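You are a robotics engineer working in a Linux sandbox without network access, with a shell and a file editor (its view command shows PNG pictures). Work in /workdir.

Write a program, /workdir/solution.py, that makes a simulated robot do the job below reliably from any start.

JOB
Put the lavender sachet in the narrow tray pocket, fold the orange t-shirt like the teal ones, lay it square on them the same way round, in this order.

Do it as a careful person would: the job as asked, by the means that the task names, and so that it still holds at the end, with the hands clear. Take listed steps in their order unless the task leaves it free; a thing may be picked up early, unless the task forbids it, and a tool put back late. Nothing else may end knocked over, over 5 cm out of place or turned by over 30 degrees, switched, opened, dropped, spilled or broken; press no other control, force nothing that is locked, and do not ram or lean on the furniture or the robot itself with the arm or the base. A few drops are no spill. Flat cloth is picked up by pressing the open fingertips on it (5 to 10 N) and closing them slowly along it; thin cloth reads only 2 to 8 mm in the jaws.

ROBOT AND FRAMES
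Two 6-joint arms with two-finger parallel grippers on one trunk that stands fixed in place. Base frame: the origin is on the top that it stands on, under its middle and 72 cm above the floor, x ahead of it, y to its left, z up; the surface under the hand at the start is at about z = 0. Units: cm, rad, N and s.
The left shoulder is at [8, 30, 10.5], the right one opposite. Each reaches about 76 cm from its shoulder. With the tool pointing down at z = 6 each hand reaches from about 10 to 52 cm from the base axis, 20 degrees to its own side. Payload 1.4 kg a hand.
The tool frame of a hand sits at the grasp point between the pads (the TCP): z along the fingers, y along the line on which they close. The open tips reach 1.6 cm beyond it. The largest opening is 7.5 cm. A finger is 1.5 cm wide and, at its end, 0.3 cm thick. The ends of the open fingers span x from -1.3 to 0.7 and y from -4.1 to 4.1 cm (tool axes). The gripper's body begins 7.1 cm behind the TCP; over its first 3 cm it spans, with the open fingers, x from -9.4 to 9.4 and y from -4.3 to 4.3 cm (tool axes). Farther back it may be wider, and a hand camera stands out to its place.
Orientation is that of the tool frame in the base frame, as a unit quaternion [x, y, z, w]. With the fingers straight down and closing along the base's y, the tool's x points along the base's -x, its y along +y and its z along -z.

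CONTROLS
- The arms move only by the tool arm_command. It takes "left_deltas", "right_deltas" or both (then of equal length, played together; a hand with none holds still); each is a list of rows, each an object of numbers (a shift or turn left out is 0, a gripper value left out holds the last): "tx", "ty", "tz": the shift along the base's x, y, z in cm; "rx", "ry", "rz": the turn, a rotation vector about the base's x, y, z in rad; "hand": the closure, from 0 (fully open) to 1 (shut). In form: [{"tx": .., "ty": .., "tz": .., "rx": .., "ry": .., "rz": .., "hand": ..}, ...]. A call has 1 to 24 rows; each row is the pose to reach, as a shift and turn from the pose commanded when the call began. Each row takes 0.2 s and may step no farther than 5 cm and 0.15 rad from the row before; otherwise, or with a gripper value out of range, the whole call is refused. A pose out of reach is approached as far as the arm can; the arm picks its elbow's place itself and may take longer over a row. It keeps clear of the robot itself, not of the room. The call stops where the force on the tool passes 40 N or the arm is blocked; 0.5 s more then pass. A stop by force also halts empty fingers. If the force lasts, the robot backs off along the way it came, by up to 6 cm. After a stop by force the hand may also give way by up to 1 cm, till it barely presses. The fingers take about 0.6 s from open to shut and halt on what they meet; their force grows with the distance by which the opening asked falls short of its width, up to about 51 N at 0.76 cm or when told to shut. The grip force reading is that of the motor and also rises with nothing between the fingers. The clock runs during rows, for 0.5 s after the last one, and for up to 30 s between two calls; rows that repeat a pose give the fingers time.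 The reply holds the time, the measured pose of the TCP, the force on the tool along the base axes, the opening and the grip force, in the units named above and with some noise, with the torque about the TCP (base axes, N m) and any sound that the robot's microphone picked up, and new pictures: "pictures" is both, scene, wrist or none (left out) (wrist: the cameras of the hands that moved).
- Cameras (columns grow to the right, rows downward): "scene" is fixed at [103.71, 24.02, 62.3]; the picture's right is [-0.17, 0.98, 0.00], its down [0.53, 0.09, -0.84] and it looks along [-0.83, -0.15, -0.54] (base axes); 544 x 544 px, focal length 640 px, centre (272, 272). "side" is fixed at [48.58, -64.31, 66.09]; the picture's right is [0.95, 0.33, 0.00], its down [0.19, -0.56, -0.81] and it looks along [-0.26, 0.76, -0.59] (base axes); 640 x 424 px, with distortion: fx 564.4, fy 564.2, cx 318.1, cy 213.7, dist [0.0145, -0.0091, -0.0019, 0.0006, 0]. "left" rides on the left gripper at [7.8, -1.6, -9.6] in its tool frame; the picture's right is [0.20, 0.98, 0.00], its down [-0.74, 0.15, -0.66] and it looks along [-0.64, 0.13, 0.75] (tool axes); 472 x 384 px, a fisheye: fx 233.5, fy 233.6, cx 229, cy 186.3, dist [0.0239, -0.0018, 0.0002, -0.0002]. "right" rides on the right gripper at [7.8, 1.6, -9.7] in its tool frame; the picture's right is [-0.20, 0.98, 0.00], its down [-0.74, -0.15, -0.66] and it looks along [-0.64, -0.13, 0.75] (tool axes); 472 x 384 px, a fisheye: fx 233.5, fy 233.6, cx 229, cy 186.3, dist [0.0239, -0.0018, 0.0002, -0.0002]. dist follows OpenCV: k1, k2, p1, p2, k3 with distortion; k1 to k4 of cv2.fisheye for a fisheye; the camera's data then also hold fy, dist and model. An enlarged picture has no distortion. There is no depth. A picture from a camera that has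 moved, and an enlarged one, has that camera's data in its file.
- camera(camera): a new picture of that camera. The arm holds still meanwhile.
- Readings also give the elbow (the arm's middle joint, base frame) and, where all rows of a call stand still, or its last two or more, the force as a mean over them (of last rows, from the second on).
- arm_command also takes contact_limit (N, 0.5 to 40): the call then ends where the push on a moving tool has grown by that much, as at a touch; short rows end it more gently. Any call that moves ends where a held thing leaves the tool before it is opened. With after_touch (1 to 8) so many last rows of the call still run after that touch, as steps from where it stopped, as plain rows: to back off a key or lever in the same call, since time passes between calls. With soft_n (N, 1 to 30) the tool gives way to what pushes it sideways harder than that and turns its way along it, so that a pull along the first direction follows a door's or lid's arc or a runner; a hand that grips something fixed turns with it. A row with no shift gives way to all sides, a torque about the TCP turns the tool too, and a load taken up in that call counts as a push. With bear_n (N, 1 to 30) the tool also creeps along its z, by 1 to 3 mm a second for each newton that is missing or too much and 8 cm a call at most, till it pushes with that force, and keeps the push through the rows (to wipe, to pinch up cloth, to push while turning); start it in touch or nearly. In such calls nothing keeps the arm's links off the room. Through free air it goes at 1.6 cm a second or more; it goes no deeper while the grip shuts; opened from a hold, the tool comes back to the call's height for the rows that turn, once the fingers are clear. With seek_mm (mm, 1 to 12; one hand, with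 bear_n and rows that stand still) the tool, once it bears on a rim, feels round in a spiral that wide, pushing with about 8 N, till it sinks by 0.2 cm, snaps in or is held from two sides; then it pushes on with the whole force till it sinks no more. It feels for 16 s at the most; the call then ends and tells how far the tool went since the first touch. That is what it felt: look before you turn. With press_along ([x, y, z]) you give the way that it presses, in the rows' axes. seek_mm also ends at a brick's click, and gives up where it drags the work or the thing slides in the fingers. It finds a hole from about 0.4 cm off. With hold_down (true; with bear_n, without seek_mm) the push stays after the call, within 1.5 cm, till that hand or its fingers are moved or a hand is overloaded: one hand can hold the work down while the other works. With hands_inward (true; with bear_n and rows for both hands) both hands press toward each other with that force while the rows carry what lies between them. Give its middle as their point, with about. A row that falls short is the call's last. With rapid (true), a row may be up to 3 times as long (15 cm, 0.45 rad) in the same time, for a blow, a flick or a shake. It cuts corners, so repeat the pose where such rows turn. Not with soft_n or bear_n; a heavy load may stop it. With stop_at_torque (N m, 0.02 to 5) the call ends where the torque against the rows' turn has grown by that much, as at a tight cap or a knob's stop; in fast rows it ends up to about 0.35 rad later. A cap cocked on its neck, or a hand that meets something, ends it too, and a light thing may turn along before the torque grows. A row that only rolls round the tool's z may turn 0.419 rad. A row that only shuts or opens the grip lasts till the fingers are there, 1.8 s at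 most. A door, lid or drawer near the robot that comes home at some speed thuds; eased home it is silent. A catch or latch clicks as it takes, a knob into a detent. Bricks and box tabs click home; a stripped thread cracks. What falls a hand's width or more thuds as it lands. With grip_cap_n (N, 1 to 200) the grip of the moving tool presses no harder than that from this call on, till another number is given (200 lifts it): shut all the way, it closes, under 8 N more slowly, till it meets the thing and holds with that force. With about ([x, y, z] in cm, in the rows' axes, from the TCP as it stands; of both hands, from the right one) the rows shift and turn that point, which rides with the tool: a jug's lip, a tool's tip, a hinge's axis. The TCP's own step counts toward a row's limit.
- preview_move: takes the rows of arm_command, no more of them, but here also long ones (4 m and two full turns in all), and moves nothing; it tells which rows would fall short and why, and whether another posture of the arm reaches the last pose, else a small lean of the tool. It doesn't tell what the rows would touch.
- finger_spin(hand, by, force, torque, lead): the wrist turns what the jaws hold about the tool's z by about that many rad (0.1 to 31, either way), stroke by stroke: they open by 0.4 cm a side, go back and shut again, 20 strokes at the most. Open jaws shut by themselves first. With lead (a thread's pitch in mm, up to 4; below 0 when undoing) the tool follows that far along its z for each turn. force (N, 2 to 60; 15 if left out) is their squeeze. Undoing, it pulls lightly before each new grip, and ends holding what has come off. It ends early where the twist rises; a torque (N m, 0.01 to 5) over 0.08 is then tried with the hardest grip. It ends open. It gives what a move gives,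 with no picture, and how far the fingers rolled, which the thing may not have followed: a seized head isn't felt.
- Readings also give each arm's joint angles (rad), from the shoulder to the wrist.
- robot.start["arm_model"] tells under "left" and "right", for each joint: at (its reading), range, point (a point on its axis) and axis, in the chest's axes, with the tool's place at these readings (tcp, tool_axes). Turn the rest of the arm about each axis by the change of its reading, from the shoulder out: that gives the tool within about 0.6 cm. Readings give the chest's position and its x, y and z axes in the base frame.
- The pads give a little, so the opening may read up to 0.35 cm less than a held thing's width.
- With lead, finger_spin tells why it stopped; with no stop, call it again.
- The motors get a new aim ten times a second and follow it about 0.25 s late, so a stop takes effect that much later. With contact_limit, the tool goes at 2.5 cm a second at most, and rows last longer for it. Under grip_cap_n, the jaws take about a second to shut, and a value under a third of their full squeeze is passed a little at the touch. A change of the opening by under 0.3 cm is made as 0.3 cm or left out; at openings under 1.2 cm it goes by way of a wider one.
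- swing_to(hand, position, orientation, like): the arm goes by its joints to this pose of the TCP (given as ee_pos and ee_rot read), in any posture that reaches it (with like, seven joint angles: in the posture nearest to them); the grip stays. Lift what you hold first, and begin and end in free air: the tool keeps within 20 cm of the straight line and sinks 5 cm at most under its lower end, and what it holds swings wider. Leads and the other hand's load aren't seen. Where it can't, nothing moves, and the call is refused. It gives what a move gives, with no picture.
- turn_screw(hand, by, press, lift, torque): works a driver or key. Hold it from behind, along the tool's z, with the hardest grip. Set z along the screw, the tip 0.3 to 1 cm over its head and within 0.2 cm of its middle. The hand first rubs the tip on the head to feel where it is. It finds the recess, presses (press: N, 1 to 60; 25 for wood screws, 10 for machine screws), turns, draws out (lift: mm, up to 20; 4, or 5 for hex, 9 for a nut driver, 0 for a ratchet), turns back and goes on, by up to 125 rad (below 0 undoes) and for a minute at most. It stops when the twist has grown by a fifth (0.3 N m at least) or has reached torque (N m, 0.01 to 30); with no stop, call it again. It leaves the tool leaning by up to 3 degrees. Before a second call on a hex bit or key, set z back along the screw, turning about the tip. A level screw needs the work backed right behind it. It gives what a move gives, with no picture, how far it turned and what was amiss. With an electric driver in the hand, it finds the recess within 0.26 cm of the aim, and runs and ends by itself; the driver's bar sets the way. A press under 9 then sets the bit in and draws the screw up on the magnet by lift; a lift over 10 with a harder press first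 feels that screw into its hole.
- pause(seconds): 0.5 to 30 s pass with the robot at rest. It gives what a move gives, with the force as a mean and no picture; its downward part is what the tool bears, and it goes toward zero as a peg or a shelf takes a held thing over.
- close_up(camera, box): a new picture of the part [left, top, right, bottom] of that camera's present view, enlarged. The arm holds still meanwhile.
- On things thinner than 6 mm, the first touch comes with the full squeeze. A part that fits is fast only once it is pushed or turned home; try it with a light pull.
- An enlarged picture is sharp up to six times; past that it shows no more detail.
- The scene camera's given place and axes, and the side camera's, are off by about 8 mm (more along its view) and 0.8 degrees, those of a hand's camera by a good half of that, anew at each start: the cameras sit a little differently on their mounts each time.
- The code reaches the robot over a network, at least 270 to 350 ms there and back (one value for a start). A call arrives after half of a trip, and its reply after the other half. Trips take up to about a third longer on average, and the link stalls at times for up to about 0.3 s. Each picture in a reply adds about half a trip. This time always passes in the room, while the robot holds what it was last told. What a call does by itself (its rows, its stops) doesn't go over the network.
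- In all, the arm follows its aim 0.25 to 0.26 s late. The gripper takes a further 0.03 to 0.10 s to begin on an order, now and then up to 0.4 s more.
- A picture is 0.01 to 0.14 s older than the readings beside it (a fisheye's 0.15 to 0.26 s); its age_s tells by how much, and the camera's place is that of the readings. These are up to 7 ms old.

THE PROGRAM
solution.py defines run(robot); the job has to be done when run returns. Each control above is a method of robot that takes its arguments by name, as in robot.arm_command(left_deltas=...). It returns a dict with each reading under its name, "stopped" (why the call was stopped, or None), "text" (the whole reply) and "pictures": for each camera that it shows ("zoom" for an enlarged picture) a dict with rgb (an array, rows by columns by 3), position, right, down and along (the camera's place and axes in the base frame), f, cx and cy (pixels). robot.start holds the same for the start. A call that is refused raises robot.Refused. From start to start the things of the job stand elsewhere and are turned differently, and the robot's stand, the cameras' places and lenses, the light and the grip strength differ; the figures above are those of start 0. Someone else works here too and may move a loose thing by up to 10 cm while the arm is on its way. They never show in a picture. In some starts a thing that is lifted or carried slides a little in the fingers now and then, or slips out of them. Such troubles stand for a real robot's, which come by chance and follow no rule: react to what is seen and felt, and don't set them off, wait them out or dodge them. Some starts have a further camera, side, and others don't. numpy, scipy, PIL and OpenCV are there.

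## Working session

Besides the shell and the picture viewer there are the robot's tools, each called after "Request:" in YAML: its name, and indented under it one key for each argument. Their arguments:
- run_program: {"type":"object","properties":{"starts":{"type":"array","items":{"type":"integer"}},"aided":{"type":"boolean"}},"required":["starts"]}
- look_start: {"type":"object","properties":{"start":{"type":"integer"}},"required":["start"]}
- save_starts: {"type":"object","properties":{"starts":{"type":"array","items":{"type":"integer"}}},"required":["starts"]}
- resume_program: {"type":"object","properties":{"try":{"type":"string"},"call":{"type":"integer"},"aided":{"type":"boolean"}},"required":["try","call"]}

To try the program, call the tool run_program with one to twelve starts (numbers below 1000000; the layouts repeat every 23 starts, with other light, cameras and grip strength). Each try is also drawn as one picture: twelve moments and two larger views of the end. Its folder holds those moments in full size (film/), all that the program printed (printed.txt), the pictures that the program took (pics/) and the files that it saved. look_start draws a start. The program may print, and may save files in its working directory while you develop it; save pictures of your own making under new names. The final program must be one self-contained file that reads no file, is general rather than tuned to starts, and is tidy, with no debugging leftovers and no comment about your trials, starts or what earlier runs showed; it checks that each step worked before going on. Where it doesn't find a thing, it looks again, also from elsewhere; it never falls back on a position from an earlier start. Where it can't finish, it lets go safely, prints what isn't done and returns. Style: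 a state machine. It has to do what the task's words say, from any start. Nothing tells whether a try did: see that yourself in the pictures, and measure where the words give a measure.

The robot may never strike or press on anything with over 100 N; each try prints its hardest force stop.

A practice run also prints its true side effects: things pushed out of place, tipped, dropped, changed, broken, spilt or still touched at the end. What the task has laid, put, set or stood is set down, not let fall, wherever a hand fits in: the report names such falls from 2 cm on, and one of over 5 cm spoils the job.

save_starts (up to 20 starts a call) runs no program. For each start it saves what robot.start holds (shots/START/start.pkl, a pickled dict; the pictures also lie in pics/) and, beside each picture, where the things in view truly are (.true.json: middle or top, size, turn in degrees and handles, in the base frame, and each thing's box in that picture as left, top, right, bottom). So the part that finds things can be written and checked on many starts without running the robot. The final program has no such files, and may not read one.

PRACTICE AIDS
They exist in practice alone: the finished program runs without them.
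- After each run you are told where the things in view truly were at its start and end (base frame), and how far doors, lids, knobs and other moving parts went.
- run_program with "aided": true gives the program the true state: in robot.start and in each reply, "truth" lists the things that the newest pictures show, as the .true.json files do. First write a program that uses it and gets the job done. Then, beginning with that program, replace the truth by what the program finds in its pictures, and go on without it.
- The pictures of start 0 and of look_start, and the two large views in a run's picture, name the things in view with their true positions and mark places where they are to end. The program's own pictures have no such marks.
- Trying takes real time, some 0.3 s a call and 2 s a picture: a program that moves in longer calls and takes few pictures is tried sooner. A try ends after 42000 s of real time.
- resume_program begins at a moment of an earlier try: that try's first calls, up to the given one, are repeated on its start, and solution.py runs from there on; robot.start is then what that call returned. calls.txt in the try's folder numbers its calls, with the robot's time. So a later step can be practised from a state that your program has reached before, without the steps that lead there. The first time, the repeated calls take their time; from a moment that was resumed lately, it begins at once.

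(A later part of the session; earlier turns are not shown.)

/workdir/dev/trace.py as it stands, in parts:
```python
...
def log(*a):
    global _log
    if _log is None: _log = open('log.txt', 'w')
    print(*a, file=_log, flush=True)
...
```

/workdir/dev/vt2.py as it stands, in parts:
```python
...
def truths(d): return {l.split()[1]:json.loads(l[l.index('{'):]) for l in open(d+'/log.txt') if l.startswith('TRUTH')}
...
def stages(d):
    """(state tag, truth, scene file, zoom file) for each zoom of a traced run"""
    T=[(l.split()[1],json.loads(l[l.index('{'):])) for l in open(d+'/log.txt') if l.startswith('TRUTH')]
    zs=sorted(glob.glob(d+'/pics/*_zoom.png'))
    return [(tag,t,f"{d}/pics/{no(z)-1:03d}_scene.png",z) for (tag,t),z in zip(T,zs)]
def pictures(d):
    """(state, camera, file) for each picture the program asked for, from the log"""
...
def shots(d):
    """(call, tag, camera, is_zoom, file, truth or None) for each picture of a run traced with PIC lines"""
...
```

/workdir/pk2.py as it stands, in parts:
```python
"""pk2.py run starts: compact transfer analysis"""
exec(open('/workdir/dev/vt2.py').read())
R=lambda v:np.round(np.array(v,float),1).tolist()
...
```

View /tmp/a.png

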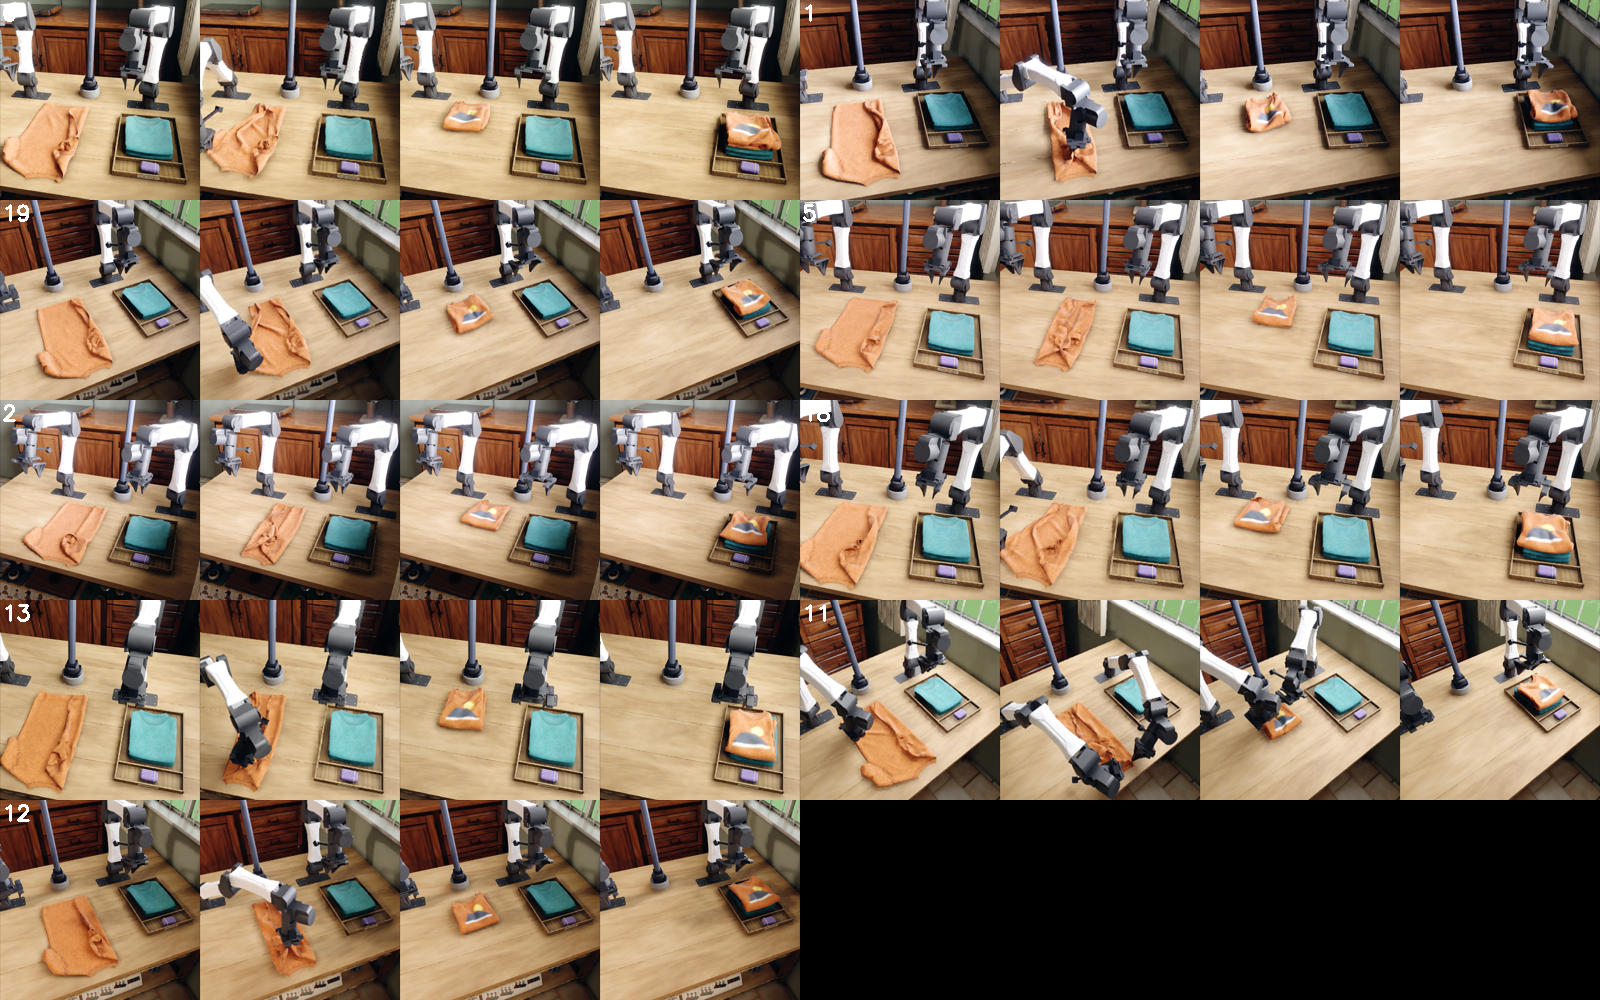

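```bash
cd /workdir && for s in 0 1 19 7 21 5 2 18 13 11 12; do echo "$s: $(grep -oE '^\[[0-9.]+ real [0-9]+\] n[0-9]+' runs/029_start$s/log.txt | awk '{gsub(/\]/,"",$3); if ($3>150) printf "%s:%s:%s ", $1,$3,$4}')"; done; grep -n -A6 FAULT runs/029_start7/log.txt | cut -c1-420 | head -20; echo; sed -n '/STATE fold_in_half/,$p' runs/029_start9/log.txt | cut -c1-260 | grep -v TRUTH | head -40
```

```text
0: [1.5:4:n4 [6.1:8:n3 [20.8:7:n7 [33.8:19:n11 [54.3:358:n13 [59.4:171:n21 [65.5:81:n20 [69.5:73:n13 [78.4:83:n13 [87.0:189:n7 [104.5:155:n22 [109.3:85:n20 [112.2:47:n7 [114.2:6:n5 [118.3:7:n8 [122.1:8:n12 [125.6:6:n10 [129.5:6:n7 [139.2:217:n13 [142.1:83:n10 [144.5:60:n7 [146.7:8:n7 [150.8:9:n9 [154.7:81:n13 [157.6:95:n10 [159.9:71:n7 [162.4:16:n8 [166.2:9:n7 [171.1:93:n13 [176.2:67:n7 [182.2:8:n9 [192.7:241:n13 [195.8:98:n11 [200.6:32:n8 [210.1:68:n13 [218.3:95:n9 [229.8:7:n9 [232.5:7:n6 [241.5:159:n16 [243.6:170:n6 [249.3:433:n24 [252.4:240:n11 [255.4:175:n10 [262.6:9:n9 
1: [1.6:6:n4 [8.6:16:n16 [18.4:8:n5 [20.9:9:n7 [33.4:21:n11 [43.4:21:n22 [48.6:174:n13 [53.7:208:n21 [72.8:94:n13 [75.5:53:n7 [77.7:9:n7 [81.7:9:n9 [87.1:86:n13 [100.1:92:n7 [101.9:6:n5 [105.7:9:n8 [112.8:7:n10 [116.5:6:n7 [125.9:161:n13 [128.6:49:n9 [130.8:32:n7 [133.0:5:n7 [136.6:9:n8 [147.0:70:n7 [149.5:19:n8 [152.9:9:n7 [159.8:72:n7 [162.1:70:n7 [177.8:71:n7 [180.2:16:n8 [188.9:84:n13 [194.3:238:n20 [196.9:89:n9 [200.8:9:n15 [207.8:8:n9 [210.3:7:n6 [226.5:389:n24 [229.6:305:n11 [232.6:189:n10 [236.1:25:n13 
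19: [1.5:6:n4 [8.8:16:n16 [16.6:17:n15 [18.7:8:n5 [21.2:8:n7 [24.7:16:n1 [27.6:17:n10 [34.3:18:n11 [44.4:21:n22 [49.4:172:n13 [54.5:196:n21 [77.4:63:n7 [79.7:5:n7 [83.8:8:n9 [93.5:186:n13 [104.1:159:n20 [106.6:41:n7 [108.5:6:n5 [112.4:7:n8 [116.3:9:n12 [119.7:7:n10 [123.4:7:n7 [128.1:58:n13 [130.4:42:n7 [132.7:34:n7 [134.8:8:n6 [138.5:6:n8 [146.5:97:n10 [148.8:54:n7 [151.3:6:n8 [154.9:8:n7 [159.6:88:n13 [161.9:75:n7 [164.2:68:n7 [166.4:7:n6 [170.1:9:n8 [179.7:305:n13 [185.2:71:n7 [196.6:92:n13 [202.1:259:n20 [204.8:64:n9 [208.6:9:n15 [213.0:9:n11 [215.9:7:n9 [218.7:8:n7 [220.4:5:n3 [228.7:306:n16 [230.7:464:n6 [236.5:452:n24 [240.7:315:n16 [247.2:18:n14 
7: [1.6:7:n4 [8.8:18:n16 [26.8:17:n10 [31.1:21:n11 [34.4:8:n11 [40.7:17:n20 [50.1:164:n19 [60.6:95:n13 [69.9:77:n13 [73.0:71:n7 [79.2:8:n7 [84.3:84:n13 [102.8:203:n7 [104.5:8:n4 [109.0:9:n10 [112.8:9:n12 [116.2:6:n10 [120.0:6:n7 [124.3:57:n13 [127.0:49:n9 [129.3:39:n7 [135.5:6:n9 [144.7:252:n13 [147.4:85:n9 [149.7:58:n7 [152.2:16:n8 [155.8:8:n7 [162.9:77:n7 [165.2:70:n7 [171.4:9:n9 [181.6:74:n7 [184.3:8:n9 [193.6:81:n13 [195.8:68:n7 [204.8:245:n18 [207.8:55:n10 [216.4:7:n10 [219.0:5:n8 [221.7:6:n6 [223.4:7:n3 [231.6:167:n16 [233.7:154:n6 [241.2:695:n24 [243.1:152:n5 [249.8:50:n8 [256.7:8:n8 [259.3:8:n6 [261.0:8:n3 
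21: [1.5:5:n4 [8.7:16:n16 [15.8:16:n13 [20.6:8:n7 [27.1:19:n10 [30.0:17:n10 [32.9:17:n10 [36.4:17:n11 [45.7:26:n19 [50.7:161:n13 [55.2:170:n18 [73.5:24:n1 [77.0:82:n13 [91.4:9:n8 [108.0:171:n22 [111.5:61:n7 [113.4:4:n4 [118.0:9:n12 [121.5:6:n10 [125.2:6:n8 [127.7:4:n5 [132.2:8:n12 [135.6:6:n10 [139.2:6:n7 [151.1:82:n7 [153.6:72:n7 [155.9:9:n7 [159.8:9:n9 [164.1:95:n13 [167.2:94:n11 [169.5:77:n7 [172.0:16:n8 [175.7:9:n7 [180.2:99:n13 [182.5:71:n7 [184.8:62:n7 [186.9:6:n6 [200.8:69:n7 [203.3:29:n8 [220.8:251:n19 [223.5:78:n9 [227.4:28:n15 [231.5:9:n10 [234.2:5:n8 [236.9:6:n6 [240.5:9:n10 [245.0:173:n16 [254.6:695:n24 [256.7:175:n6 [270.5:398:n7 [272.8:39:n7 [279.5:9:n8 [282.1:9:n6 
5: [1.6:32:n4 [4.3:9:n6 [18.8:8:n7 [31.8:16:n11 [42.1:17:n24 [47.3:190:n13 [52.7:186:n22 [62.9:92:n13 [71.9:79:n13 [80.2:163:n7 [82.5:18:n7 [86.5:9:n8 [91.5:82:n13 [96.9:181:n21 [105.5:60:n7 [107.3:4:n5 [111.2:7:n8 [115.0:8:n12 [118.3:6:n10 [122.0:6:n7 [131.2:190:n13 [133.5:77:n7 [135.7:63:n7 [137.8:6:n6 [141.6:8:n9 [151.1:70:n7 [157.1:8:n7 [161.8:88:n13 [164.7:95:n10 [166.9:53:n7 [169.2:6:n7 [173.1:8:n9 [182.1:211:n13 [187.5:74:n7 [206.6:96:n9 [217.6:7:n9 [220.4:7:n7 [228.5:159:n16 [230.6:165:n6 [236.2:521:n24 [239.3:260:n11 [242.1:154:n10 
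2: [1.5:18:n4 [6.3:8:n3 [10.7:17:n16 [18.4:16:n15 [21.0:9:n7 [27.8:17:n10 [30.7:17:n10 [34.6:20:n11 [43.9:18:n16 [52.2:159:n15 [72.2:88:n13 [81.0:175:n7 [83.4:16:n7 [87.8:9:n9 [98.5:173:n13 [104.3:169:n23 [112.5:51:n7 [114.2:4:n4 [118.8:9:n9 [122.7:9:n12 [126.1:6:n10 [130.1:6:n7 [134.9:62:n13 [137.2:42:n7 [139.6:70:n7 [141.7:19:n6 [145.5:9:n8 [155.7:63:n7 [158.2:18:n8 [161.9:9:n7 [171.4:224:n13 [173.8:76:n7 [176.0:78:n7 [178.2:7:n6 [186.8:93:n13 [190.0:95:n11 [192.6:68:n7 [195.2:7:n8 [209.8:252:n20 [212.6:65:n9 [222.7:8:n10 [225.4:5:n8 [228.2:6:n6 [245.0:446:n24 [247.9:243:n10 [251.0:168:n11 [254.3:16:n12 
18: [1.5:6:n4 [5.8:8:n3 [10.1:16:n16 [19.4:7:n7 [28.6:17:n10 [32.0:16:n11 [46.4:170:n13 [51.3:177:n20 [71.4:95:n12 [91.5:95:n13 [101.7:160:n20 [114.2:175:n9 [116.2:5:n5 [120.6:8:n10 [124.2:8:n11 [127.3:5:n9 [130.9:6:n7 [138.5:95:n10 [140.9:62:n7 [143.2:6:n7 [146.8:8:n8 [155.7:276:n13 [161.3:61:n7 [167.2:9:n7 [173.9:64:n7 [176.2:60:n7 [178.3:6:n6 [182.1:8:n8 [190.9:249:n13 [194.1:151:n12 [196.4:56:n7 [198.8:8:n8 [207.7:62:n13 [212.8:169:n20 [214.7:63:n9 [219.5:75:n19 [226.6:9:n9 [229.2:8:n6 [237.4:261:n16 [239.3:192:n5 [245.0:414:n24 [248.0:218:n11 [257.1:8:n8 
13: [1.5:5:n4 [4.2:9:n6 [8.5:16:n16 [18.4:7:n7 [27.3:18:n10 [31.1:17:n11 [41.2:22:n22 [46.6:171:n13 [51.7:196:n21 [70.6:88:n12 [84.1:292:n7 [86.4:6:n7 [90.4:9:n9 [100.2:248:n13 [111.0:94:n20 [114.1:47:n7 [116.0:5:n5 [119.9:8:n8 [123.4:6:n5 [131.3:8:n9 [134.7:8:n7 [142.5:77:n8 [144.7:59:n7 [150.8:9:n8 [160.5:300:n13 [163.3:97:n10 [165.6:72:n7 [168.0:7:n8 [171.4:9:n7 [178.9:70:n7 [181.2:60:n7 [183.2:6:n6 [186.9:9:n8 [197.2:93:n7 [199.8:9:n8 [208.9:68:n13 [214.3:199:n20 [216.9:68:n9 [221.0:16:n16 [228.0:8:n9 [230.7:8:n6 [239.4:268:n16 [241.3:208:n5 [247.2:475:n24 [251.6:289:n17 [261.7:9:n10 
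11: [1.6:7:n4 [4.3:9:n6 [8.6:16:n16 [18.4:8:n7 [31.1:20:n11 [41.1:20:n22 [45.9:156:n13 [50.9:175:n21 [70.2:85:n13 [72.8:50:n7 [75.1:9:n7 [79.0:7:n8 [84.2:80:n13 [97.6:90:n7 [99.5:6:n5 [110.3:7:n10 [114.2:7:n7 [128.7:255:n13 [130.9:56:n7 [133.3:65:n7 [139.0:9:n8 [146.8:92:n10 [149.1:55:n7 [151.5:7:n8 [155.0:8:n7 [162.3:77:n7 [164.6:50:n7 [166.6:6:n6 [170.5:9:n9 [180.8:72:n7 [191.9:95:n13 [197.5:303:n20 [200.2:63:n9 [204.2:9:n16 [208.4:9:n11 [211.2:7:n9 [213.8:7:n6 [217.3:9:n10 [230.2:351:n24 [233.2:263:n11 [236.1:182:n10 [239.5:19:n13 [243.1:9:n9 
12: [1.5:5:n4 [15.9:16:n13 [18.4:7:n7 [27.3:26:n22 [36.6:7:n11 [43.3:18:n23 [48.0:173:n13 [53.3:190:n22 [72.5:95:n13 [75.6:65:n7 [82.0:9:n9 [86.8:80:n13 [97.5:155:n20 [101.1:83:n7 [103.0:4:n5 [106.5:6:n7 [110.3:9:n12 [113.5:6:n10 [117.2:6:n7 [120.9:43:n13 [123.5:51:n9 [125.8:42:n7 [128.1:7:n7 [131.9:6:n9 [142.4:67:n7 [144.8:16:n8 [148.2:7:n7 [152.7:98:n13 [155.2:90:n8 [157.4:39:n7 [159.4:5:n6 [163.2:9:n9 [170.8:96:n11 [173.0:80:n7 [175.4:19:n8 [184.2:94:n13 [189.5:185:n20 [192.1:77:n9 [202.8:8:n9 [205.4:8:n6 [213.7:190:n16 [215.7:86:n6 [221.4:284:n24 [224.6:289:n12 [227.5:214:n10 [231.1:16:n14 [234.3:9:n10 
191:  FAULT the controller broke the call off; the robot may have moved | time_s: 241.2 left_ee_pos: [34.9, 24.61, 15.82] left_ee_rot: [0.03, 0.955, -0.294, -0.003] left_force: [-1.5, -0.2, -0.4] left_mean force: [-0.21, -0.46, -0.46] left_ft_torque: [0.06, 0.01, 0.04] left_grip_width: 0.96 left_gripper_force: 56.1 left_joint angles: [-0.11, 0.286, 0.0, 1.48, 1.478, 0.981
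192-[241.2 real 695] n24 gap3.2 l cmd[35.2, 24.2, 14.1] at[34.9, 23.7, 14.5] Fz-0.4 w0.96 r cmd[34.8, 16.7, 14.8] at[34.7, 17.6, 15.0] Fz2.8 w0.72 
193-TROUBLE stack the controller broke the call off; the robot may have moved
194-[243.1 real 152] n5 gap2.3 l cmd[34.9, 0.8, 14.5] at[34.7, 1.3, 14.3] Fz-2.5 w0.96 r cmd[34.7, -5.3, 15.0] at[34.6, -5.7, 14.9] Fz0.4 w0.72 
195-[244.6 real 106] n3 gap2.3 l cmd[34.9, 0.8, 2.0] at[34.8, 1.1, 2.7] Fz1.8 w0.96 r cmd[34.7, -5.3, 2.0] at[34.9, -5.7, 2.6] Fz2.6 w0.72 
196-[247.1 real 131] n7 gap2.3 l cmd[34.9, 0.8, 9.0] at[34.9, 1.2, 8.2] Fz-3.6 w2.78 r cmd[34.7, -5.3, 9.0] at[34.8, -5.7, 8.5] Fz-2.8 w2.83 
197-[249.8 real 50] n8 gap7.6 l cmd[26.0, 14.8, 19.0] at[26.2, 14.7, 18.6] Fz-3.2 w2.78 r cmd[26.0, -37.2, 19.0] at[26.0, -37.3, 19.1] Fz-4.9 w2.83 

STATE fold_in_half frame [15.7, -13.3, 0.4]
  HEM [0.0, -0.4]
  collar [[42.4, 4.5], [41.7, -6.2]]
  SHOULDERS [[40.7, 7.2], [40.4, -6.7]]
  PIC 72 fold_in_half - right left
[188.7 real 13] n13 gap8.2 l cmd[55.6, -7.2, 4.8] at[55.6, -7.4, 6.1] Fz2.0 w4.61 r cmd[55.2, -20.0, 4.8] at[55.5, -20.4, 5.7] Fz1.6 w4.7 right/left
  GRIP left [56.2, -6.6] moved [-0.2, 0.0]  yaw -51 z [0.38, -0.61, -0.7]
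  GRIP right [56.0, -20.5] moved [-0.1, 0.0]  yaw 58 z [0.27, 0.59, -0.76]
[192.8 real 98] n13 gap7.8 l cmd[55.4, -7.2, -0.9] at[56.0, -8.2, 0.6] Fz3.6 w0.29 r cmd[55.1, -20.0, -0.9] at[55.5, -19.5, 0.4] Fz1.8 w0.29 
  BLIND l st[40.5, 7.2] off0.0 rock0.24 yaw-38 z[0.25, -0.7, -0.67] y[0.78, 0.56, -0.3] r st[40.3, -6.7] off0.0 rock0.24 yaw47 z[0.11, 0.67, -0.73] y[-0.84, 0.46, 0.3]
[197.9 real 210] n20 gap4.0 l cmd[13.8, -6.8, 3.0] at[14.1, -7.6, 4.0] Fz2.3 w0.29 r cmd[14.3, -20.2, 3.0] at[14.7, -19.6, 3.3] Fz1.8 w0.29 
  LAND l [13.8, -6.8, 3.0] yaw-79 z[0.09, -0.47, -0.88] y[0.98, 0.19, 0.0] r [14.3, -20.2, 3.0] yaw95 z[-0.44, 0.29, -0.85] y[-0.89, -0.23, 0.39]
[200.5 real 151] n9 gap1.9 l cmd[10.9, -7.4, 10.5] at[10.9, -7.3, 9.8] Fz-3.0 w3.39 r cmd[12.4, -17.5, 10.5] at[12.5, -17.8, 10.1] Fz-2.6 w3.39 
STATE check_fold frame [15.7, -13.7, -0.2]
TROUBLE check_fold the right hand cannot reach [ 16.  -23.2  12.8]
STATE check_fold frame [15.7, -13.7, -0.2]
TROUBLE check_fold the right hand cannot reach [ 16.  -23.2  12.8]
STATE check_fold frame [15.7, -13.7, -0.2]
TROUBLE check_fold the right hand cannot reach [ 16.  -23.2  12.8]
STATE check_fold frame [15.7, -13.7, -0.2]
TROUBLE check_fold the right hand cannot reach [ 16.  -23.2  12.8]
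END [{"name": "lavender sachet", "centre": [46.8, 18.8, 1.7], "size": [6.2, 4.0, 2.2], "yaw": 86.0, "tilt": 0, "foot_top_z": [0.6, 2.8]}, {"name": "narrow tray pocket", "top": [47.2, 19.0, 0.6], "size": [22.4, 5.8], "yaw": 90.0}, {"name": "orange t-shirt", "ce
TEAL moved [-0.1, 0.0, 0.0] 0.0
VERDICT s [-20.7, -18.3, 1.4, 0.7] t [-24.8, -39.8, -41.2, -23.4] top 5.2 neck [-20.2, -32.8, 0.2] own [[-15.3, -34.7, 1.6], [-14.5, -30.0, 0.6], [-6.7, -30.9, 1.4], [-2.9, -38.9, 2.1]]
```

```bash
cd /workdir && for s in 0 1 19 9 7 21 5 2 18 13 11 12; do echo "== $s"; grep -E "CAL|EDGE|MEASURE|half_width|TROUBLE" runs/029_start$s/log.txt | awk '/half_width/{printf "%s%s ", substr($2,1,1), $NF; next} /CAL/{ sub(/.*moved/,"mv"); printf "%s | ", $0; next} {print ""; print}' | cut -c1-520; echo; done
```

```text
== 0
mv [-2.8, 0.2] w 1.0  | mv [0.8, 0.4] w 0.5  | 
  EDGE 61.0
mv [0.9, 0.4] w 1.0 corner1 wrist_err [-1.1, 2.6] | mv [1.3, -0.1] w 1.0 corner0 wrist_err [-1.4, -2.3] | 
  MEASURE hem [14.5, -4.6] dir 0.9 flat True area 1383 neck s,t [42.4, -0.9]
mv [1.5, 1.6] w 4.0 corner1 wrist_err [-0.6, 0.9] | mv [0.9, -0.6] w 4.0 corner0 wrist_err [0.2, 0.1] | mv [-0.8, -1.1] w 1.5 corner4 wrist_err [0.7, 4.8] | mv [-1.0, -0.4] w 1.5 corner4 wrist_err [0.5, -4.4] | 
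  MEASURE hem [14.8, -4.3] dir 0.5 flat True area 1377 neck s,t [42.1, -0.8]
l15.5 l7.9 l17.2 l7.9 l8.3 r14.7 l6.5 l7.7 r8.5 r17.7 l6.5 l7.7 r8.5 r8.3 mv [-1.8, -0.1] w 1.0  | 

== 1
mv [0.0, 0.2] w 1.0  | mv [-0.1, 1.7] w 0.5  | 
  EDGE 61.0
mv [1.5, 0.5] w 1.0 corner1 wrist_err [-0.8, 2.5] | mv [1.5, 0.5] w 1.0 corner0 wrist_err [-1.6, -2.4] | 
  MEASURE hem [14.1, -0.1] dir 2.5 flat True area 1455 neck s,t [42.8, 0.3]
mv [2.4, 1.2] w 4.0 corner1 wrist_err [-0.4, 0.6] | mv [1.3, -0.1] w 4.0 corner0 wrist_err [0.1, -0.1] | mv [-2.2, -0.4] w 1.5 corner4 wrist_err [-0.9, 4.6] | mv [-2.4, 1.4] w 1.5 corner4 wrist_err [-0.7, -4.0] | 
  MEASURE hem [14.3, 0.3] dir 2.2 flat True area 1452 neck s,t [42.7, 0.1]
l15.8 l7.5 l17.5 l7.5 l8.4 r15.6 l6.8 l8.3 r8.6 r18.7 l6.7 l8.9 r8.9 r8.3 mv [-0.6, -0.9] w 1.0  | 

== 19
mv [-0.5, -1.1] w 1.0  | mv [-0.5, 1.7] w 0.5  | 
  EDGE 61.6
mv [1.7, 0.8] w 1.0 corner1 wrist_err [-0.9, 2.5] | mv [1.1, 2.4] w 1.0 corner0 wrist_err [-0.1, -0.5] | 
  MEASURE hem [14.7, 1.5] dir 0.8 flat True area 1478 neck s,t [42.6, 0.4]
mv [1.6, 1.0] w 4.0 corner1 wrist_err [-0.4, 0.6] | mv [0.1, 3.0] w 4.0 corner0 wrist_err [-0.1, 2.3] | mv [-3.0, 0.2] w 1.5 corner4 wrist_err [-0.8, 4.9] | mv [-2.8, 2.1] w 1.5 corner4 wrist_err [-0.7, -3.3] | 
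  MEASURE hem [14.0, 3.2] dir -0.3 flat True area 1497 neck s,t [43.3, -0.4]
l16.3 l8.9 l17.9 l8.9 l10.0 r15.9 l8.5 l10.0 r9.7 r19.3 l8.5 l10.0 r9.7 r8.8 mv [-0.8, -3.2] w 1.0  | 

== 9
mv [-0.7, -2.6] w 1.0  | 
  EDGE 58.8
mv [4.2, -0.4] w 1.0 corner1 wrist_err [-0.6, 2.4] | mv [5.5, 1.3] w 1.0 corner0 wrist_err [-1.6, -2.2] | 
  MEASURE hem [14.5, -13.2] dir 0.6 flat True area 1421 neck s,t [43.1, -0.6]
mv [3.1, 0.4] w 4.0 corner1 wrist_err [-0.7, -0.1] | mv [1.4, -0.4] w 4.0 corner0 wrist_err [-0.2, -1.0] | mv [-0.4, -1.3] w 1.5 corner4 wrist_err [0.6, 4.4] | mv [0.0, -0.3] w 1.5 corner4 wrist_err [1.1, -4.8] | 
  MEASURE hem [15.7, -13.3] dir 0.4 flat True area 1400 neck s,t [41.9, -0.3]
l15.9 l8.3 l19.1 l8.5 l8.4 r15.5 l7.7 l7.5 r8.5 r18.2 l7.7 l7.5 r8.5 r9.1 
TROUBLE check_fold the right hand cannot reach [ 16.  -23.2  12.8]

TROUBLE check_fold the right hand cannot reach [ 16.  -23.2  12.8]

TROUBLE check_fold the right hand cannot reach [ 16.  -23.2  12.8]

TROUBLE check_fold the right hand cannot reach [ 16.  -23.2  12.8]

== 7
mv [-2.3, -0.2] w 1.0  | mv [0.2, 1.1] w 0.5  | 
  EDGE 60.8
mv [2.3, 0.9] w 1.0 corner1 wrist_err [-0.3, 3.2] | mv [3.8, 1.3] w 1.0 corner0 wrist_err [-1.2, -1.9] | 
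  MEASURE hem [15.9, -11.4] dir 0.9 flat True area 1408 neck s,t [41.7, -0.5]
mv [2.7, 0.5] w 4.0 corner1 wrist_err [0.8, 0.3] | mv [2.2, -0.3] w 4.0 corner0 wrist_err [0.6, -0.5] | mv [4.8, 2.9] w 1.5 corner4 wrist_err [7.0, 8.8] | mv [3.6, 0.7] w 1.5 corner4 wrist_err [5.6, -4.1] | 
  MEASURE hem [18.7, -11.0] dir 1.5 flat True area 1348 neck s,t [38.9, -1.3]
l16.0 l8.9 l15.9 l9.1 l8.6 r14.4 l7.5 l8.0 r9.5 r17.2 l7.5 l8.1 r8.8 r8.3 mv [-2.9, -0.6] w 1.0  | 
TROUBLE stack the controller broke the call off; the robot may have moved
mv [-2.9, -0.6] w 1.0  | 

== 21
mv [-1.1, -1.3] w 1.0  | 
  EDGE 61.2
mv [-0.7, 0.7] w 1.0 corner1 wrist_err [-1.4, 1.7] | mv [-1.7, 0.4] w 1.0 corner0 wrist_err [-0.7, -2.6] | 
  MEASURE hem [17.8, -15.4] dir 1.6 flat True area 1344 neck s,t [41.1, 0.5]
mv [-0.4, 0.2] w 4.0 corner1 wrist_err [-1.1, -0.8] | mv [-1.3, 0.5] w 4.0 corner0 wrist_err [-0.9, -1.0] | 
  MEASURE hem [17.2, -15.1] dir 1.1 flat True area 1365 neck s,t [41.8, 0.5]
l16.0 l9.2 l16.8 l9.2 l9.3 r15.5 l8.9 l9.1 r9.4 r18.5 l8.9 l9.1 r9.4 r9.4 mv [1.1, 0.0] w 1.0  | 
TROUBLE stack the controller broke the call off; the robot may have moved
mv [0.9, 0.1] w 1.0  | 

== 5
mv [-1.0, 0.4] w 1.0  | mv [1.2, 0.1] w 0.5  | 
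  EDGE 65.2
mv [1.3, -0.5] w 1.0 corner1 wrist_err [-0.3, 2.2] | mv [1.9, -0.7] w 1.0 corner0 wrist_err [-1.3, -1.9] | 
  MEASURE hem [15.6, -7.5] dir 0.9 flat True area 1344 neck s,t [41.6, -0.8]
mv [1.8, 0.7] w 4.0 corner1 wrist_err [-0.3, -0.3] | mv [0.7, -0.5] w 4.0 corner0 wrist_err [0.2, 0.4] | mv [-0.4, -0.6] w 1.5 corner4 wrist_err [0.8, 5.0] | mv [-0.4, -0.1] w 1.5 corner4 wrist_err [0.7, -4.1] | 
  MEASURE hem [16.2, -7.5] dir 0.7 flat True area 1334 neck s,t [41.0, -0.7]
l15.4 l8.7 l16.1 l8.7 l8.3 r15.0 l8.1 l8.1 r8.4 r16.3 l8.1 l8.2 r8.4 r7.7 mv [-1.0, 0.4] w 1.0  | 

== 2
mv [-1.6, -2.4] w 1.0  | mv [1.2, -0.5] w 0.5  | 
  EDGE 60.8
mv [3.3, 0.5] w 1.0 corner1 wrist_err [-0.7, 1.9] | mv [1.9, 1.1] w 1.0 corner0 wrist_err [-0.5, -2.3] | 
  MEASURE hem [16.3, -11.5] dir 1.8 flat True area 1415 neck s,t [42.3, -0.1]
mv [-0.0, -0.5] w 4.0 corner1 wrist_err [-1.9, -1.2] | mv [1.4, 0.7] w 4.0 corner0 wrist_err [-0.3, 0.1] | mv [-2.4, -0.5] w 1.5 corner4 wrist_err [-0.7, 4.6] | mv [-2.6, 0.1] w 1.5 corner4 wrist_err [-1.0, -4.7] | 
  MEASURE hem [15.8, -11.5] dir 1.9 flat True area 1426 neck s,t [42.8, -0.2]
l15.8 l8.4 l18.4 l8.7 l9.1 r15.3 l8.0 l9.0 r9.4 r18.7 l8.0 l9.0 r9.4 r9.0 mv [-0.8, -0.6] w 1.0  | 

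== 18
mv [-3.0, 0.7] w 1.0  | mv [0.4, 0.8] w 0.5  | 
  EDGE 55.8
mv [1.4, 0.3] w 1.0 corner1 wrist_err [-1.0, 2.2] | mv [2.1, 1.3] w 1.0 corner0 wrist_err [-1.9, -2.5] | 
  MEASURE hem [12.0, -9.8] dir 0.7 flat True area 1415 neck s,t [43.0, -0.1]
mv [1.6, 0.5] w 4.0 corner1 wrist_err [-0.7, 0.1] | mv [1.4, 0.6] w 4.0 corner0 wrist_err [-0.8, -1.2] | mv [-1.2, -0.9] w 1.5 corner4 wrist_err [0.4, 4.4] | mv [-1.2, 0.1] w 1.5 corner4 wrist_err [0.2, -4.9] | 
  MEASURE hem [12.4, -9.5] dir 0.3 flat True area 1407 neck s,t [42.6, -0.1]
l16.3 l8.3 l18.4 l8.7 l9.0 r15.1 l8.1 l9.2 r9.1 r18.2 l8.1 l9.1 r9.3 r8.6 
TROUBLE fold_in_half stopped in row 6 (right hand): the arm was blocked (arm near the robot's body); the commanded pose is now the measured one
mv [-1.4, -0.5] w 1.0  | 

== 13
mv [-0.5, -0.5] w 1.0  | mv [-0.0, 0.4] w 0.5  | 
  EDGE 56.0
mv [0.5, 0.3] w 1.0 corner1 wrist_err [-0.8, 2.5] | mv [0.5, 0.5] w 1.0 corner0 wrist_err [-1.4, -2.1] | 
  MEASURE hem [11.9, 2.1] dir 1.2 flat True area 1355 neck s,t [41.8, -0.2]
mv [-0.0, -0.2] w 4.0 corner1 wrist_err [-0.8, -0.4] | mv [-0.1, 0.9] w 4.0 corner0 wrist_err [-0.7, 0.2] | 
  MEASURE hem [11.8, 2.2] dir 1.5 flat True area 1339 neck s,t [41.9, -0.5]
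l15.4 l8.0 l15.9 l8.0 l8.1 r15.2 l7.5 l7.9 r9.1 r18.2 l7.5 l7.9 r9.3 r8.1 mv [0.3, -0.6] w 1.0  | 

== 11
mv [-0.9, 0.9] w 1.0  | mv [0.1, -0.6] w 0.5  | 
  EDGE 61.0
mv [1.3, 0.1] w 1.0 corner1 wrist_err [-0.6, 2.4] | mv [1.0, -0.2] w 1.0 corner0 wrist_err [-1.0, -1.9] | 
  MEASURE hem [14.6, -4.1] dir 2.3 flat True area 1371 neck s,t [41.6, -0.2]
mv [0.4, -0.0] w 4.0 corner1 wrist_err [0.2, -0.3] | mv [0.4, -0.1] w 4.0 corner0 wrist_err [0.2, 0.8] | mv [-0.2, 0.2] w 1.5 corner4 wrist_err [1.6, 5.5] | mv [-1.4, 0.6] w 1.5 corner4 wrist_err [0.7, -4.1] | 
  MEASURE hem [14.7, -4.0] dir 2.4 flat True area 1369 neck s,t [41.5, -0.3]
l15.5 l8.5 l16.1 l8.4 l8.4 r15.6 l7.6 l8.1 r8.7 r18.3 l7.7 l8.0 r8.9 r8.9 mv [-0.4, 0.2] w 1.0  | 

== 12
mv [0.8, -1.7] w 1.0  | mv [-0.5, -0.2] w 0.5  | 
  EDGE 61.6
mv [0.6, -0.2] w 1.0 corner1 wrist_err [-0.2, 2.4] | mv [0.7, -0.5] w 1.0 corner0 wrist_err [-1.4, -1.9] | 
  MEASURE hem [15.4, 2.3] dir 1.3 flat True area 1448 neck s,t [41.7, 0.1]
mv [1.3, -0.6] w 4.0 corner1 wrist_err [0.5, -0.4] | mv [0.5, 0.2] w 4.0 corner0 wrist_err [-0.1, 1.0] | mv [-0.2, 0.1] w 1.5 corner4 wrist_err [1.6, 4.9] | mv [-1.8, 0.6] w 1.5 corner4 wrist_err [0.2, -4.4] | 
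  MEASURE hem [15.5, 2.4] dir 1.2 flat True area 1444 neck s,t [41.6, 0.1]
l15.9 l8.9 l17.9 l8.6 l8.6 r15.9 l8.1 l8.3 r9.9 r17.2 l8.1 l8.3 r10.0 r9.1 mv [0.2, 0.1] w 1.0  | 
```

```bash
cd /workdir && python - <<'E'
import re
s=open('dev/vt2.py').read()
s=s.replace("""    zs=sorted(glob.glob(d+'/pics/*_zoom.png'))
    return [(tag""","""    zs=sorted(glob.glob(d+'/pics/*_zoom.png'))
    if len(zs)<len(T): return [(tag,t,None,None) for tag,t in T]
    return [(tag""")
open('dev/vt2.py','w').write(s)
E
sed -n 58,90p dev/vt2.py; python pk2.py 029 0 1 19 5 2 18 13 11 12; echo; python pk2.py 028 0 1 114 15 16 18 19 2 21 5 7 9; echo;  python pk2.py 027 $(ls runs | grep ^027 | sed 's/.*start//')
```

```text
    """(call, tag, camera, is_zoom, file, truth or None) for each picture of a run traced with PIC lines"""
    L=open(d+'/log.txt').read().splitlines(); files={}; out=[]
    for i,l in enumerate(L):
        if l.startswith('  PIC'):
            _,call,tag,cam,*names=l.split()
            for nm in names:
                fs=files.setdefault(nm,[f for f in sorted(glob.glob(d+f'/pics/*_{nm}.png')) if no(f)>0])
                t=json.loads(L[i+1][L[i+1].index('{'):]) if i+1<len(L) and L[i+1].startswith('TRUTH') else None
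                if fs: out.append((int(call),tag,cam if nm=='zoom' else nm,nm=='zoom',fs.pop(0),t))
    return out
def stages(d): return [(tag,t,None,f) for _,tag,cam,z,f,t in shots(d) if t]
DROOP=3.3e-4

Traceback (most recent call last):
  File "/workdir/pk2.py", line 15, in <module>
    st=stages(d); a=geo(S,[x for x in st if x[0]=='check_fold'][-1][1]); e=[x for x in st if x[0]=='end']
                          ~~~~~~~~~~~~~~~~~~~~~~~~~~~~~~~~~~~~~^^^^
IndexError: list index out of range
Traceback (most recent call last):
  File "/workdir/pk2.py", line 15, in <module>
    st=stages(d); a=geo(S,[x for x in st if x[0]=='check_fold'][-1][1]); e=[x for x in st if x[0]=='end']
                          ~~~~~~~~~~~~~~~~~~~~~~~~~~~~~~~~~~~~~^^^^
IndexError: list index out of range
Traceback (most recent call last):
  File "/workdir/pk2.py", line 15, in <module>
    st=stages(d); a=geo(S,[x for x in st if x[0]=='check_fold'][-1][1]); e=[x for x in st if x[0]=='end']
                          ~~~~~~~~~~~~~~~~~~~~~~~~~~~~~~~~~~~~~^^^^
IndexError: list index out of range
```

```bash
cd /workdir && cat >> dev/vt2.py <<'E'
def stages(d):
    S=[(tag,t,None,f) for _,tag,cam,z,f,t in shots(d) if t]
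    return S or [(l.split()[1],json.loads(l[l.index('{'):]),None,None) for l in open(d+'/log.txt') if l.startswith('TRUTH')]
E
python pk2.py 029 0 1 19 5 2 18 13 11 12; echo; python pk2.py 028 0 1 114 15 16 18 19 2 21 5 7 9; echo;  python pk2.py 027 $(ls runs | grep ^027 | sed 's/.*start//')
```

```text
  0 table neck -3.7 far 17.5 hem 1.3 n2f 21.2 w 15.3/15.1 top4.7 yaw  5 ax  4 | seen -2.6 18.4 pile -0.5 hands 4.7>-2.3(cmd-2.7) t0.1 yaw1>-1 FOLD[] | end neck -9.9 far 10.6 n2f 20.5 ctr  0.2 t -1.2  1.3 w 17.3/16.9 yaw  1 ax  7 top10.1
  1 table neck -2.2 far 16.9 hem 0.5 n2f 19.0 w 17.8/13.5 top5.4 yaw  7 ax  3 | seen -3.5 18.9 pile -0.3 hands 4.8>-2.7(cmd-3.1) t-0.4 yaw0>-3 FOLD[] | end neck -9.6 far  9.3 n2f 19.0 ctr -0.2 t  0.7  1.1 w 18.4/16.0 yaw  4 ax  1 top10.7
 19 table neck -1.6 far 18.4 hem 0.8 n2f 19.9 w 17.5/16.1 top5.1 yaw  4 ax  2 | seen -2.5 19.3 pile -0.4 hands 4.8>-3.0(cmd-3.5) t-0.4 yaw-1>-6 FOLD[] | end neck -9.3 far  9.8 n2f 19.0 ctr  0.1 t -2.2 -0.3 w 18.3/16.3 yaw  8 ax  5 top10.1
  5 table neck -2.3 far 17.3 hem-0.6 n2f 19.6 w 17.1/15.2 top4.6 yaw  1 ax  5 | seen -3.5 18.9 pile -0.0 hands 4.6>-2.2(cmd-2.7) t-0.1 yaw2>-4 FOLD[] | end neck -9.4 far  9.9 n2f 19.3 ctr  0.2 t -0.3  0.7 w 17.8/14.4 yaw  0 ax  3 top9.1
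  2 table neck -3.1 far 18.0 hem 1.7 n2f 21.1 w 19.3/14.0 top3.7 yaw -2 ax -0 | seen -3.7 19.5 pile -0.2 hands 4.5>-2.7(cmd-3.1) t-0.7 yaw3>-3 FOLD[] | end neck-10.3 far  9.5 n2f 19.8 ctr -0.5 t  0.2 -0.8 w 19.5/13.3 yaw -2 ax -3 top9.1
 18 table neck -3.1 far 16.8 hem-1.1 n2f 19.8 w 18.7/17.2 top4.9 yaw -1 ax  1 | seen -3.8 17.8 pile -0.3 hands 4.6>-1.8(cmd-2.4) t-0.1 yaw3>-2 FOLD[] | end neck -9.1 far 10.0 n2f 19.2 ctr  0.4 t -1.5 -1.2 w 18.5/15.1 yaw -4 ax  1 top9.3
 13 table neck -2.7 far 17.1 hem-0.4 n2f 19.9 w 17.3/13.6 top4.3 yaw  0 ax  3 | seen -3.4 18.1 pile -0.1 hands 4.6>-1.5(cmd-2.0) t-0.7 yaw-1>-6 FOLD[] | end neck -8.7 far 10.8 n2f 19.5 ctr  0.9 t -1.2 -1.2 w 17.2/15.0 yaw -6 ax -0 top8.9
 11 table neck -2.2 far 17.0 hem-0.5 n2f 19.3 w 17.6/16.2 top4.9 yaw -1 ax -0 | seen -2.3 18.7 pile  0.1 hands 4.5>-2.3(cmd-2.9) t0.4 yaw-1>-3 FOLD[] | end neck -8.1 far 10.0 n2f 18.1 ctr  0.9 t -0.1  0.2 w 18.5/14.1 yaw  1 ax  1 top9.4
 12 table neck -1.7 far 18.1 hem 0.8 n2f 19.8 w 18.4/16.2 top4.0 yaw -2 ax -4 | seen -1.8 19.7 pile  0.0 hands 4.7>-2.8(cmd-3.4) t0.4 yaw0>-3 FOLD[] | end neck -9.1 far  9.8 n2f 18.9 ctr  0.2 t  0.2  1.4 w 19.0/15.8 yaw  2 ax  4 top9.4

  0 table neck -3.5 far 16.6 hem 0.2 n2f 20.2 w 19.6/14.7 top4.7 yaw  2 ax  1 | seen -4.4 19.3 pile -0.5 hands 3.7>-3.4(cmd-3.8) t0.1 yaw-0>-2 FOLD[3] | end neck-10.3 far  9.4 n2f 19.7 ctr -0.6 t -0.6  0.0 w 19.6/17.0 yaw  0 ax  2 top9.6
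114 table neck -2.9 far 18.2 hem 0.3 n2f 21.1 w 18.8/14.7 top3.9 yaw  2 ax  3 | seen -3.2 19.2 pile  0.3 hands 4.8>-2.0(cmd-2.4) t-0.2 yaw-4>-3 FOLD[3] | end neck -9.4 far 10.6 n2f 20.0 ctr  0.5 t -0.5 -0.2 w 18.8/13.6 yaw  0 ax  1 top9.3
 15 table neck -3.5 far 11.6 hem-3.8 n2f 15.1 w 18.9/19.3 top6.5 yaw  5 ax -3 | seen -4.3 13.3 pile  0.6 hands 3.9>0.9(cmd0.8) t-0.2 yaw-1>-9 FOLD[0] | end neck -7.5 far  8.3 n2f 15.8 ctr  0.3 t  4.5  4.4 w 19.1/18.4 yaw  2 ax -0 top9.7
 16 table neck -1.8 far 11.2 hem-1.2 n2f 12.9 w 18.7/19.4 top5.4 yaw 10 ax -9 | seen -4.3 12.0 pile -0.3 hands 4.2>0.6(cmd0.3) t-0.7 yaw0>-5 FOLD[7] | end neck -4.9 far  8.1 n2f 13.0 ctr  1.5 t  1.1 -1.3 w 17.6/15.5 yaw  9 ax-11 top10.0
 18 table neck -3.3 far 16.9 hem-1.5 n2f 20.1 w 18.6/18.0 top4.9 yaw -1 ax -3 | seen -4.7 17.8 pile -0.3 hands 3.7>-2.6(cmd-2.9) t-0.2 yaw4>-1 FOLD[0] | end neck -9.3 far 10.4 n2f 19.7 ctr  0.4 t  0.4 -0.1 w 18.4/14.1 yaw  0 ax -2 top9.3
 19 table neck -2.2 far 16.6 hem-1.1 n2f 18.8 w 18.4/19.1 top4.1 yaw -1 ax  1 | seen -4.2 17.5 pile -0.2 hands 3.9>-2.2(cmd-2.7) t-0.3 yaw-0>-3 FOLD[-4] | end neck -8.1 far 10.1 n2f 18.2 ctr  0.9 t -0.5 -0.3 w 18.3/16.9 yaw  0 ax  1 top9.5
  2 table neck -3.1 far 15.6 hem-0.9 n2f 18.8 w 21.7/18.0 top4.4 yaw -4 ax -0 | seen -3.9 18.7 pile -0.2 hands 4.4>-2.5(cmd-2.9) t-0.4 yaw2>-2 FOLD[2] | end neck-10.0 far  8.3 n2f 18.3 ctr -1.0 t -0.3 -0.1 w 20.1/16.8 yaw -2 ax  0 top9.5
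 21 table neck -3.0 far 16.6 hem-1.5 n2f 19.6 w 19.6/17.1 top4.5 yaw  2 ax  5 | seen -3.7 17.4 pile  0.3 hands 4.7>-1.1(cmd-1.6) t-0.3 yaw0>-2 FOLD[4] | end neck -8.9 far  9.6 n2f 18.5 ctr  0.2 t -1.5 -0.1 w 19.1/16.0 yaw  2 ax  4 top9.6
  5 table neck -2.7 far 15.0 hem-3.1 n2f 17.8 w 18.9/17.5 top4.9 yaw -1 ax  1 | seen -4.4 17.0 pile -0.2 hands 3.8>-1.6(cmd-2.1) t-0.1 yaw-0>-3 FOLD[3] | end neck -7.6 far  9.9 n2f 17.5 ctr  1.1 t -1.1 -0.5 w 19.4/17.4 yaw  1 ax  2 top9.4
  7 table neck -3.5 far 15.2 hem-4.2 n2f 18.7 w 17.8/17.6 top3.9 yaw -2 ax  3 | seen -5.1 16.6 pile -0.4 hands 3.5>-1.9(cmd-2.2) t0.4 yaw-2>-5 FOLD[1] | end neck -7.8 far 10.1 n2f 17.8 ctr  1.1 t -2.2 -0.9 w 17.5/18.2 yaw -3 ax  4 top9.4
  9 table neck -3.3 far 16.5 hem 0.1 n2f 19.8 w 19.3/15.6 top5.2 yaw -4 ax  0 | seen -7.8 15.9 pile -0.6 hands 3.3>-0.7(cmd-1.2) t0.2 yaw-2>-2 FOLD[1] | end neck -7.6 far 12.2 n2f 19.7 ctr  2.2 t  1.2  0.2 w 18.7/16.2 yaw -2 ax -3 top8.9

  0 table neck -3.2 far 17.6 hem 1.7 n2f 20.8 w 18.9/15.0 top4.2 yaw -1 ax  2 | seen -4.1 19.0 pile -0.7 hands 4.1>-3.1(cmd-3.5) t0.3 yaw-0>-3 FOLD[-1] | end neck-10.3 far 10.5 n2f 20.8 ctr  0.0 t  0.6  0.8 w 19.3/17.6 yaw -1 ax  1 top9.1
 10 table neck -2.4 far 18.9 hem 3.0 n2f 21.3 w 19.2/17.3 top4.0 yaw -2 ax -3 | seen -2.7 19.8 pile -0.8 hands 4.7>-3.9(cmd-4.1) t0.0 yaw-3>-4 FOLD[0] | end neck-11.4 far  9.7 n2f 21.1 ctr -0.9 t  1.5  0.2 w 18.8/18.0 yaw  2 ax -3 top9.2
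114 table neck -3.0 far 18.1 hem 2.0 n2f 21.1 w 19.5/16.3 top4.1 yaw  4 ax  0 | seen -3.2 19.6 pile  0.1 hands 4.6>-2.4(cmd-2.9) t0.0 yaw-4>-2 FOLD[-1] | end neck -9.9 far 10.5 n2f 20.4 ctr  0.2 t  0.5  0.2 w 19.3/17.1 yaw  3 ax -1 top9.0
127 table neck -2.6 far 18.4 hem 2.5 n2f 21.1 w 19.8/16.7 top4.3 yaw  1 ax -1 | seen -1.6 19.5 pile  0.0 hands 4.6>-2.8(cmd-3.2) t0.7 yaw1>-6 FOLD[-4] | end neck -9.8 far 10.3 n2f 20.1 ctr  0.1 t  0.9  0.8 w 19.8/17.8 yaw -3 ax -0 top8.7
 13 table neck -3.5 far 18.3 hem 2.0 n2f 21.8 w 17.8/15.5 top4.2 yaw  0 ax -1 | seen -3.0 18.6 pile -0.1 hands 4.6>-1.7(cmd-2.2) t-0.4 yaw-4>-5 FOLD[-1] | end neck -9.6 far 11.2 n2f 20.8 ctr  0.7 t -0.1 -0.7 w 17.6/16.8 yaw -2 ax -2 top9.3
 15 table neck -2.5 far 17.6 hem 0.9 n2f 20.2 w 20.5/15.2 top5.5 yaw  1 ax  3 | seen -2.0 19.2 pile  0.4 hands 4.5>-2.4(cmd-2.7) t0.0 yaw-1>-8 FOLD[5] | end neck-10.2 far  8.4 n2f 18.6 ctr -1.0 t  0.1 -0.2 w 20.2/16.6 yaw -3 ax -1 top10.0
 16 table neck -3.0 far 17.9 hem 1.9 n2f 20.9 w 18.6/16.2 top4.1 yaw  2 ax  3 | seen -3.0 19.0 pile -0.0 hands 4.6>-2.3(cmd-2.8) t-0.4 yaw-1>-3 FOLD[6] | end neck-10.1 far  9.8 n2f 19.9 ctr -0.2 t -1.0 -0.1 w 18.4/15.6 yaw  5 ax  3 top9.8
  2 table neck -2.3 far 18.0 hem 2.7 n2f 20.3 w 20.0/16.3 top4.3 yaw -5 ax -3 | seen -2.4 20.6 pile -0.3 hands 4.6>-3.8(cmd-4.1) t-0.5 yaw0>-2 FOLD[1] | end neck-11.2 far  8.2 n2f 19.4 ctr -1.6 t  1.6 -0.1 w 20.3/17.6 yaw -5 ax -5 top9.2
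 21 table neck -7.1 far 15.2 hem 0.5 n2f 22.3 w 19.8/15.9 top5.3 yaw  2 ax  1 | seen -6.8 16.5 pile  0.3 hands 3.1>-0.1(cmd-0.5) t-0.0 yaw-10>-3 FOLD[-5] | end neck -2.8 far 11.2 n2f 14.0 ctr  4.1 t  0.1  1.0 w 16.0/17.6 yaw  3 ax  4 top9.8
  5 table neck -3.0 far 17.3 hem 1.3 n2f 20.3 w 17.4/16.7 top6.0 yaw  5 ax 12 | seen -4.0 19.0 pile  0.1 hands 4.2>-2.7(cmd-2.8) t0.4 yaw-1>-5 FOLD[8] | end neck -9.6 far 10.2 n2f 19.8 ctr  0.2 t -2.1  1.0 w 18.5/16.3 yaw  7 ax  9 top10.1
  7 table neck -1.9 far 18.7 hem 2.7 n2f 20.6 w 15.5/16.5 top5.4 yaw  3 ax  1 | seen -2.6 19.2 pile -0.5 hands 4.5>-3.4(cmd-3.7) t0.6 yaw-0>-2 FOLD[0] | end neck -9.4 far 11.4 n2f 20.8 ctr  0.9 t -5.2 -3.8 w 16.0/18.2 yaw  2 ax  4 top9.6
```

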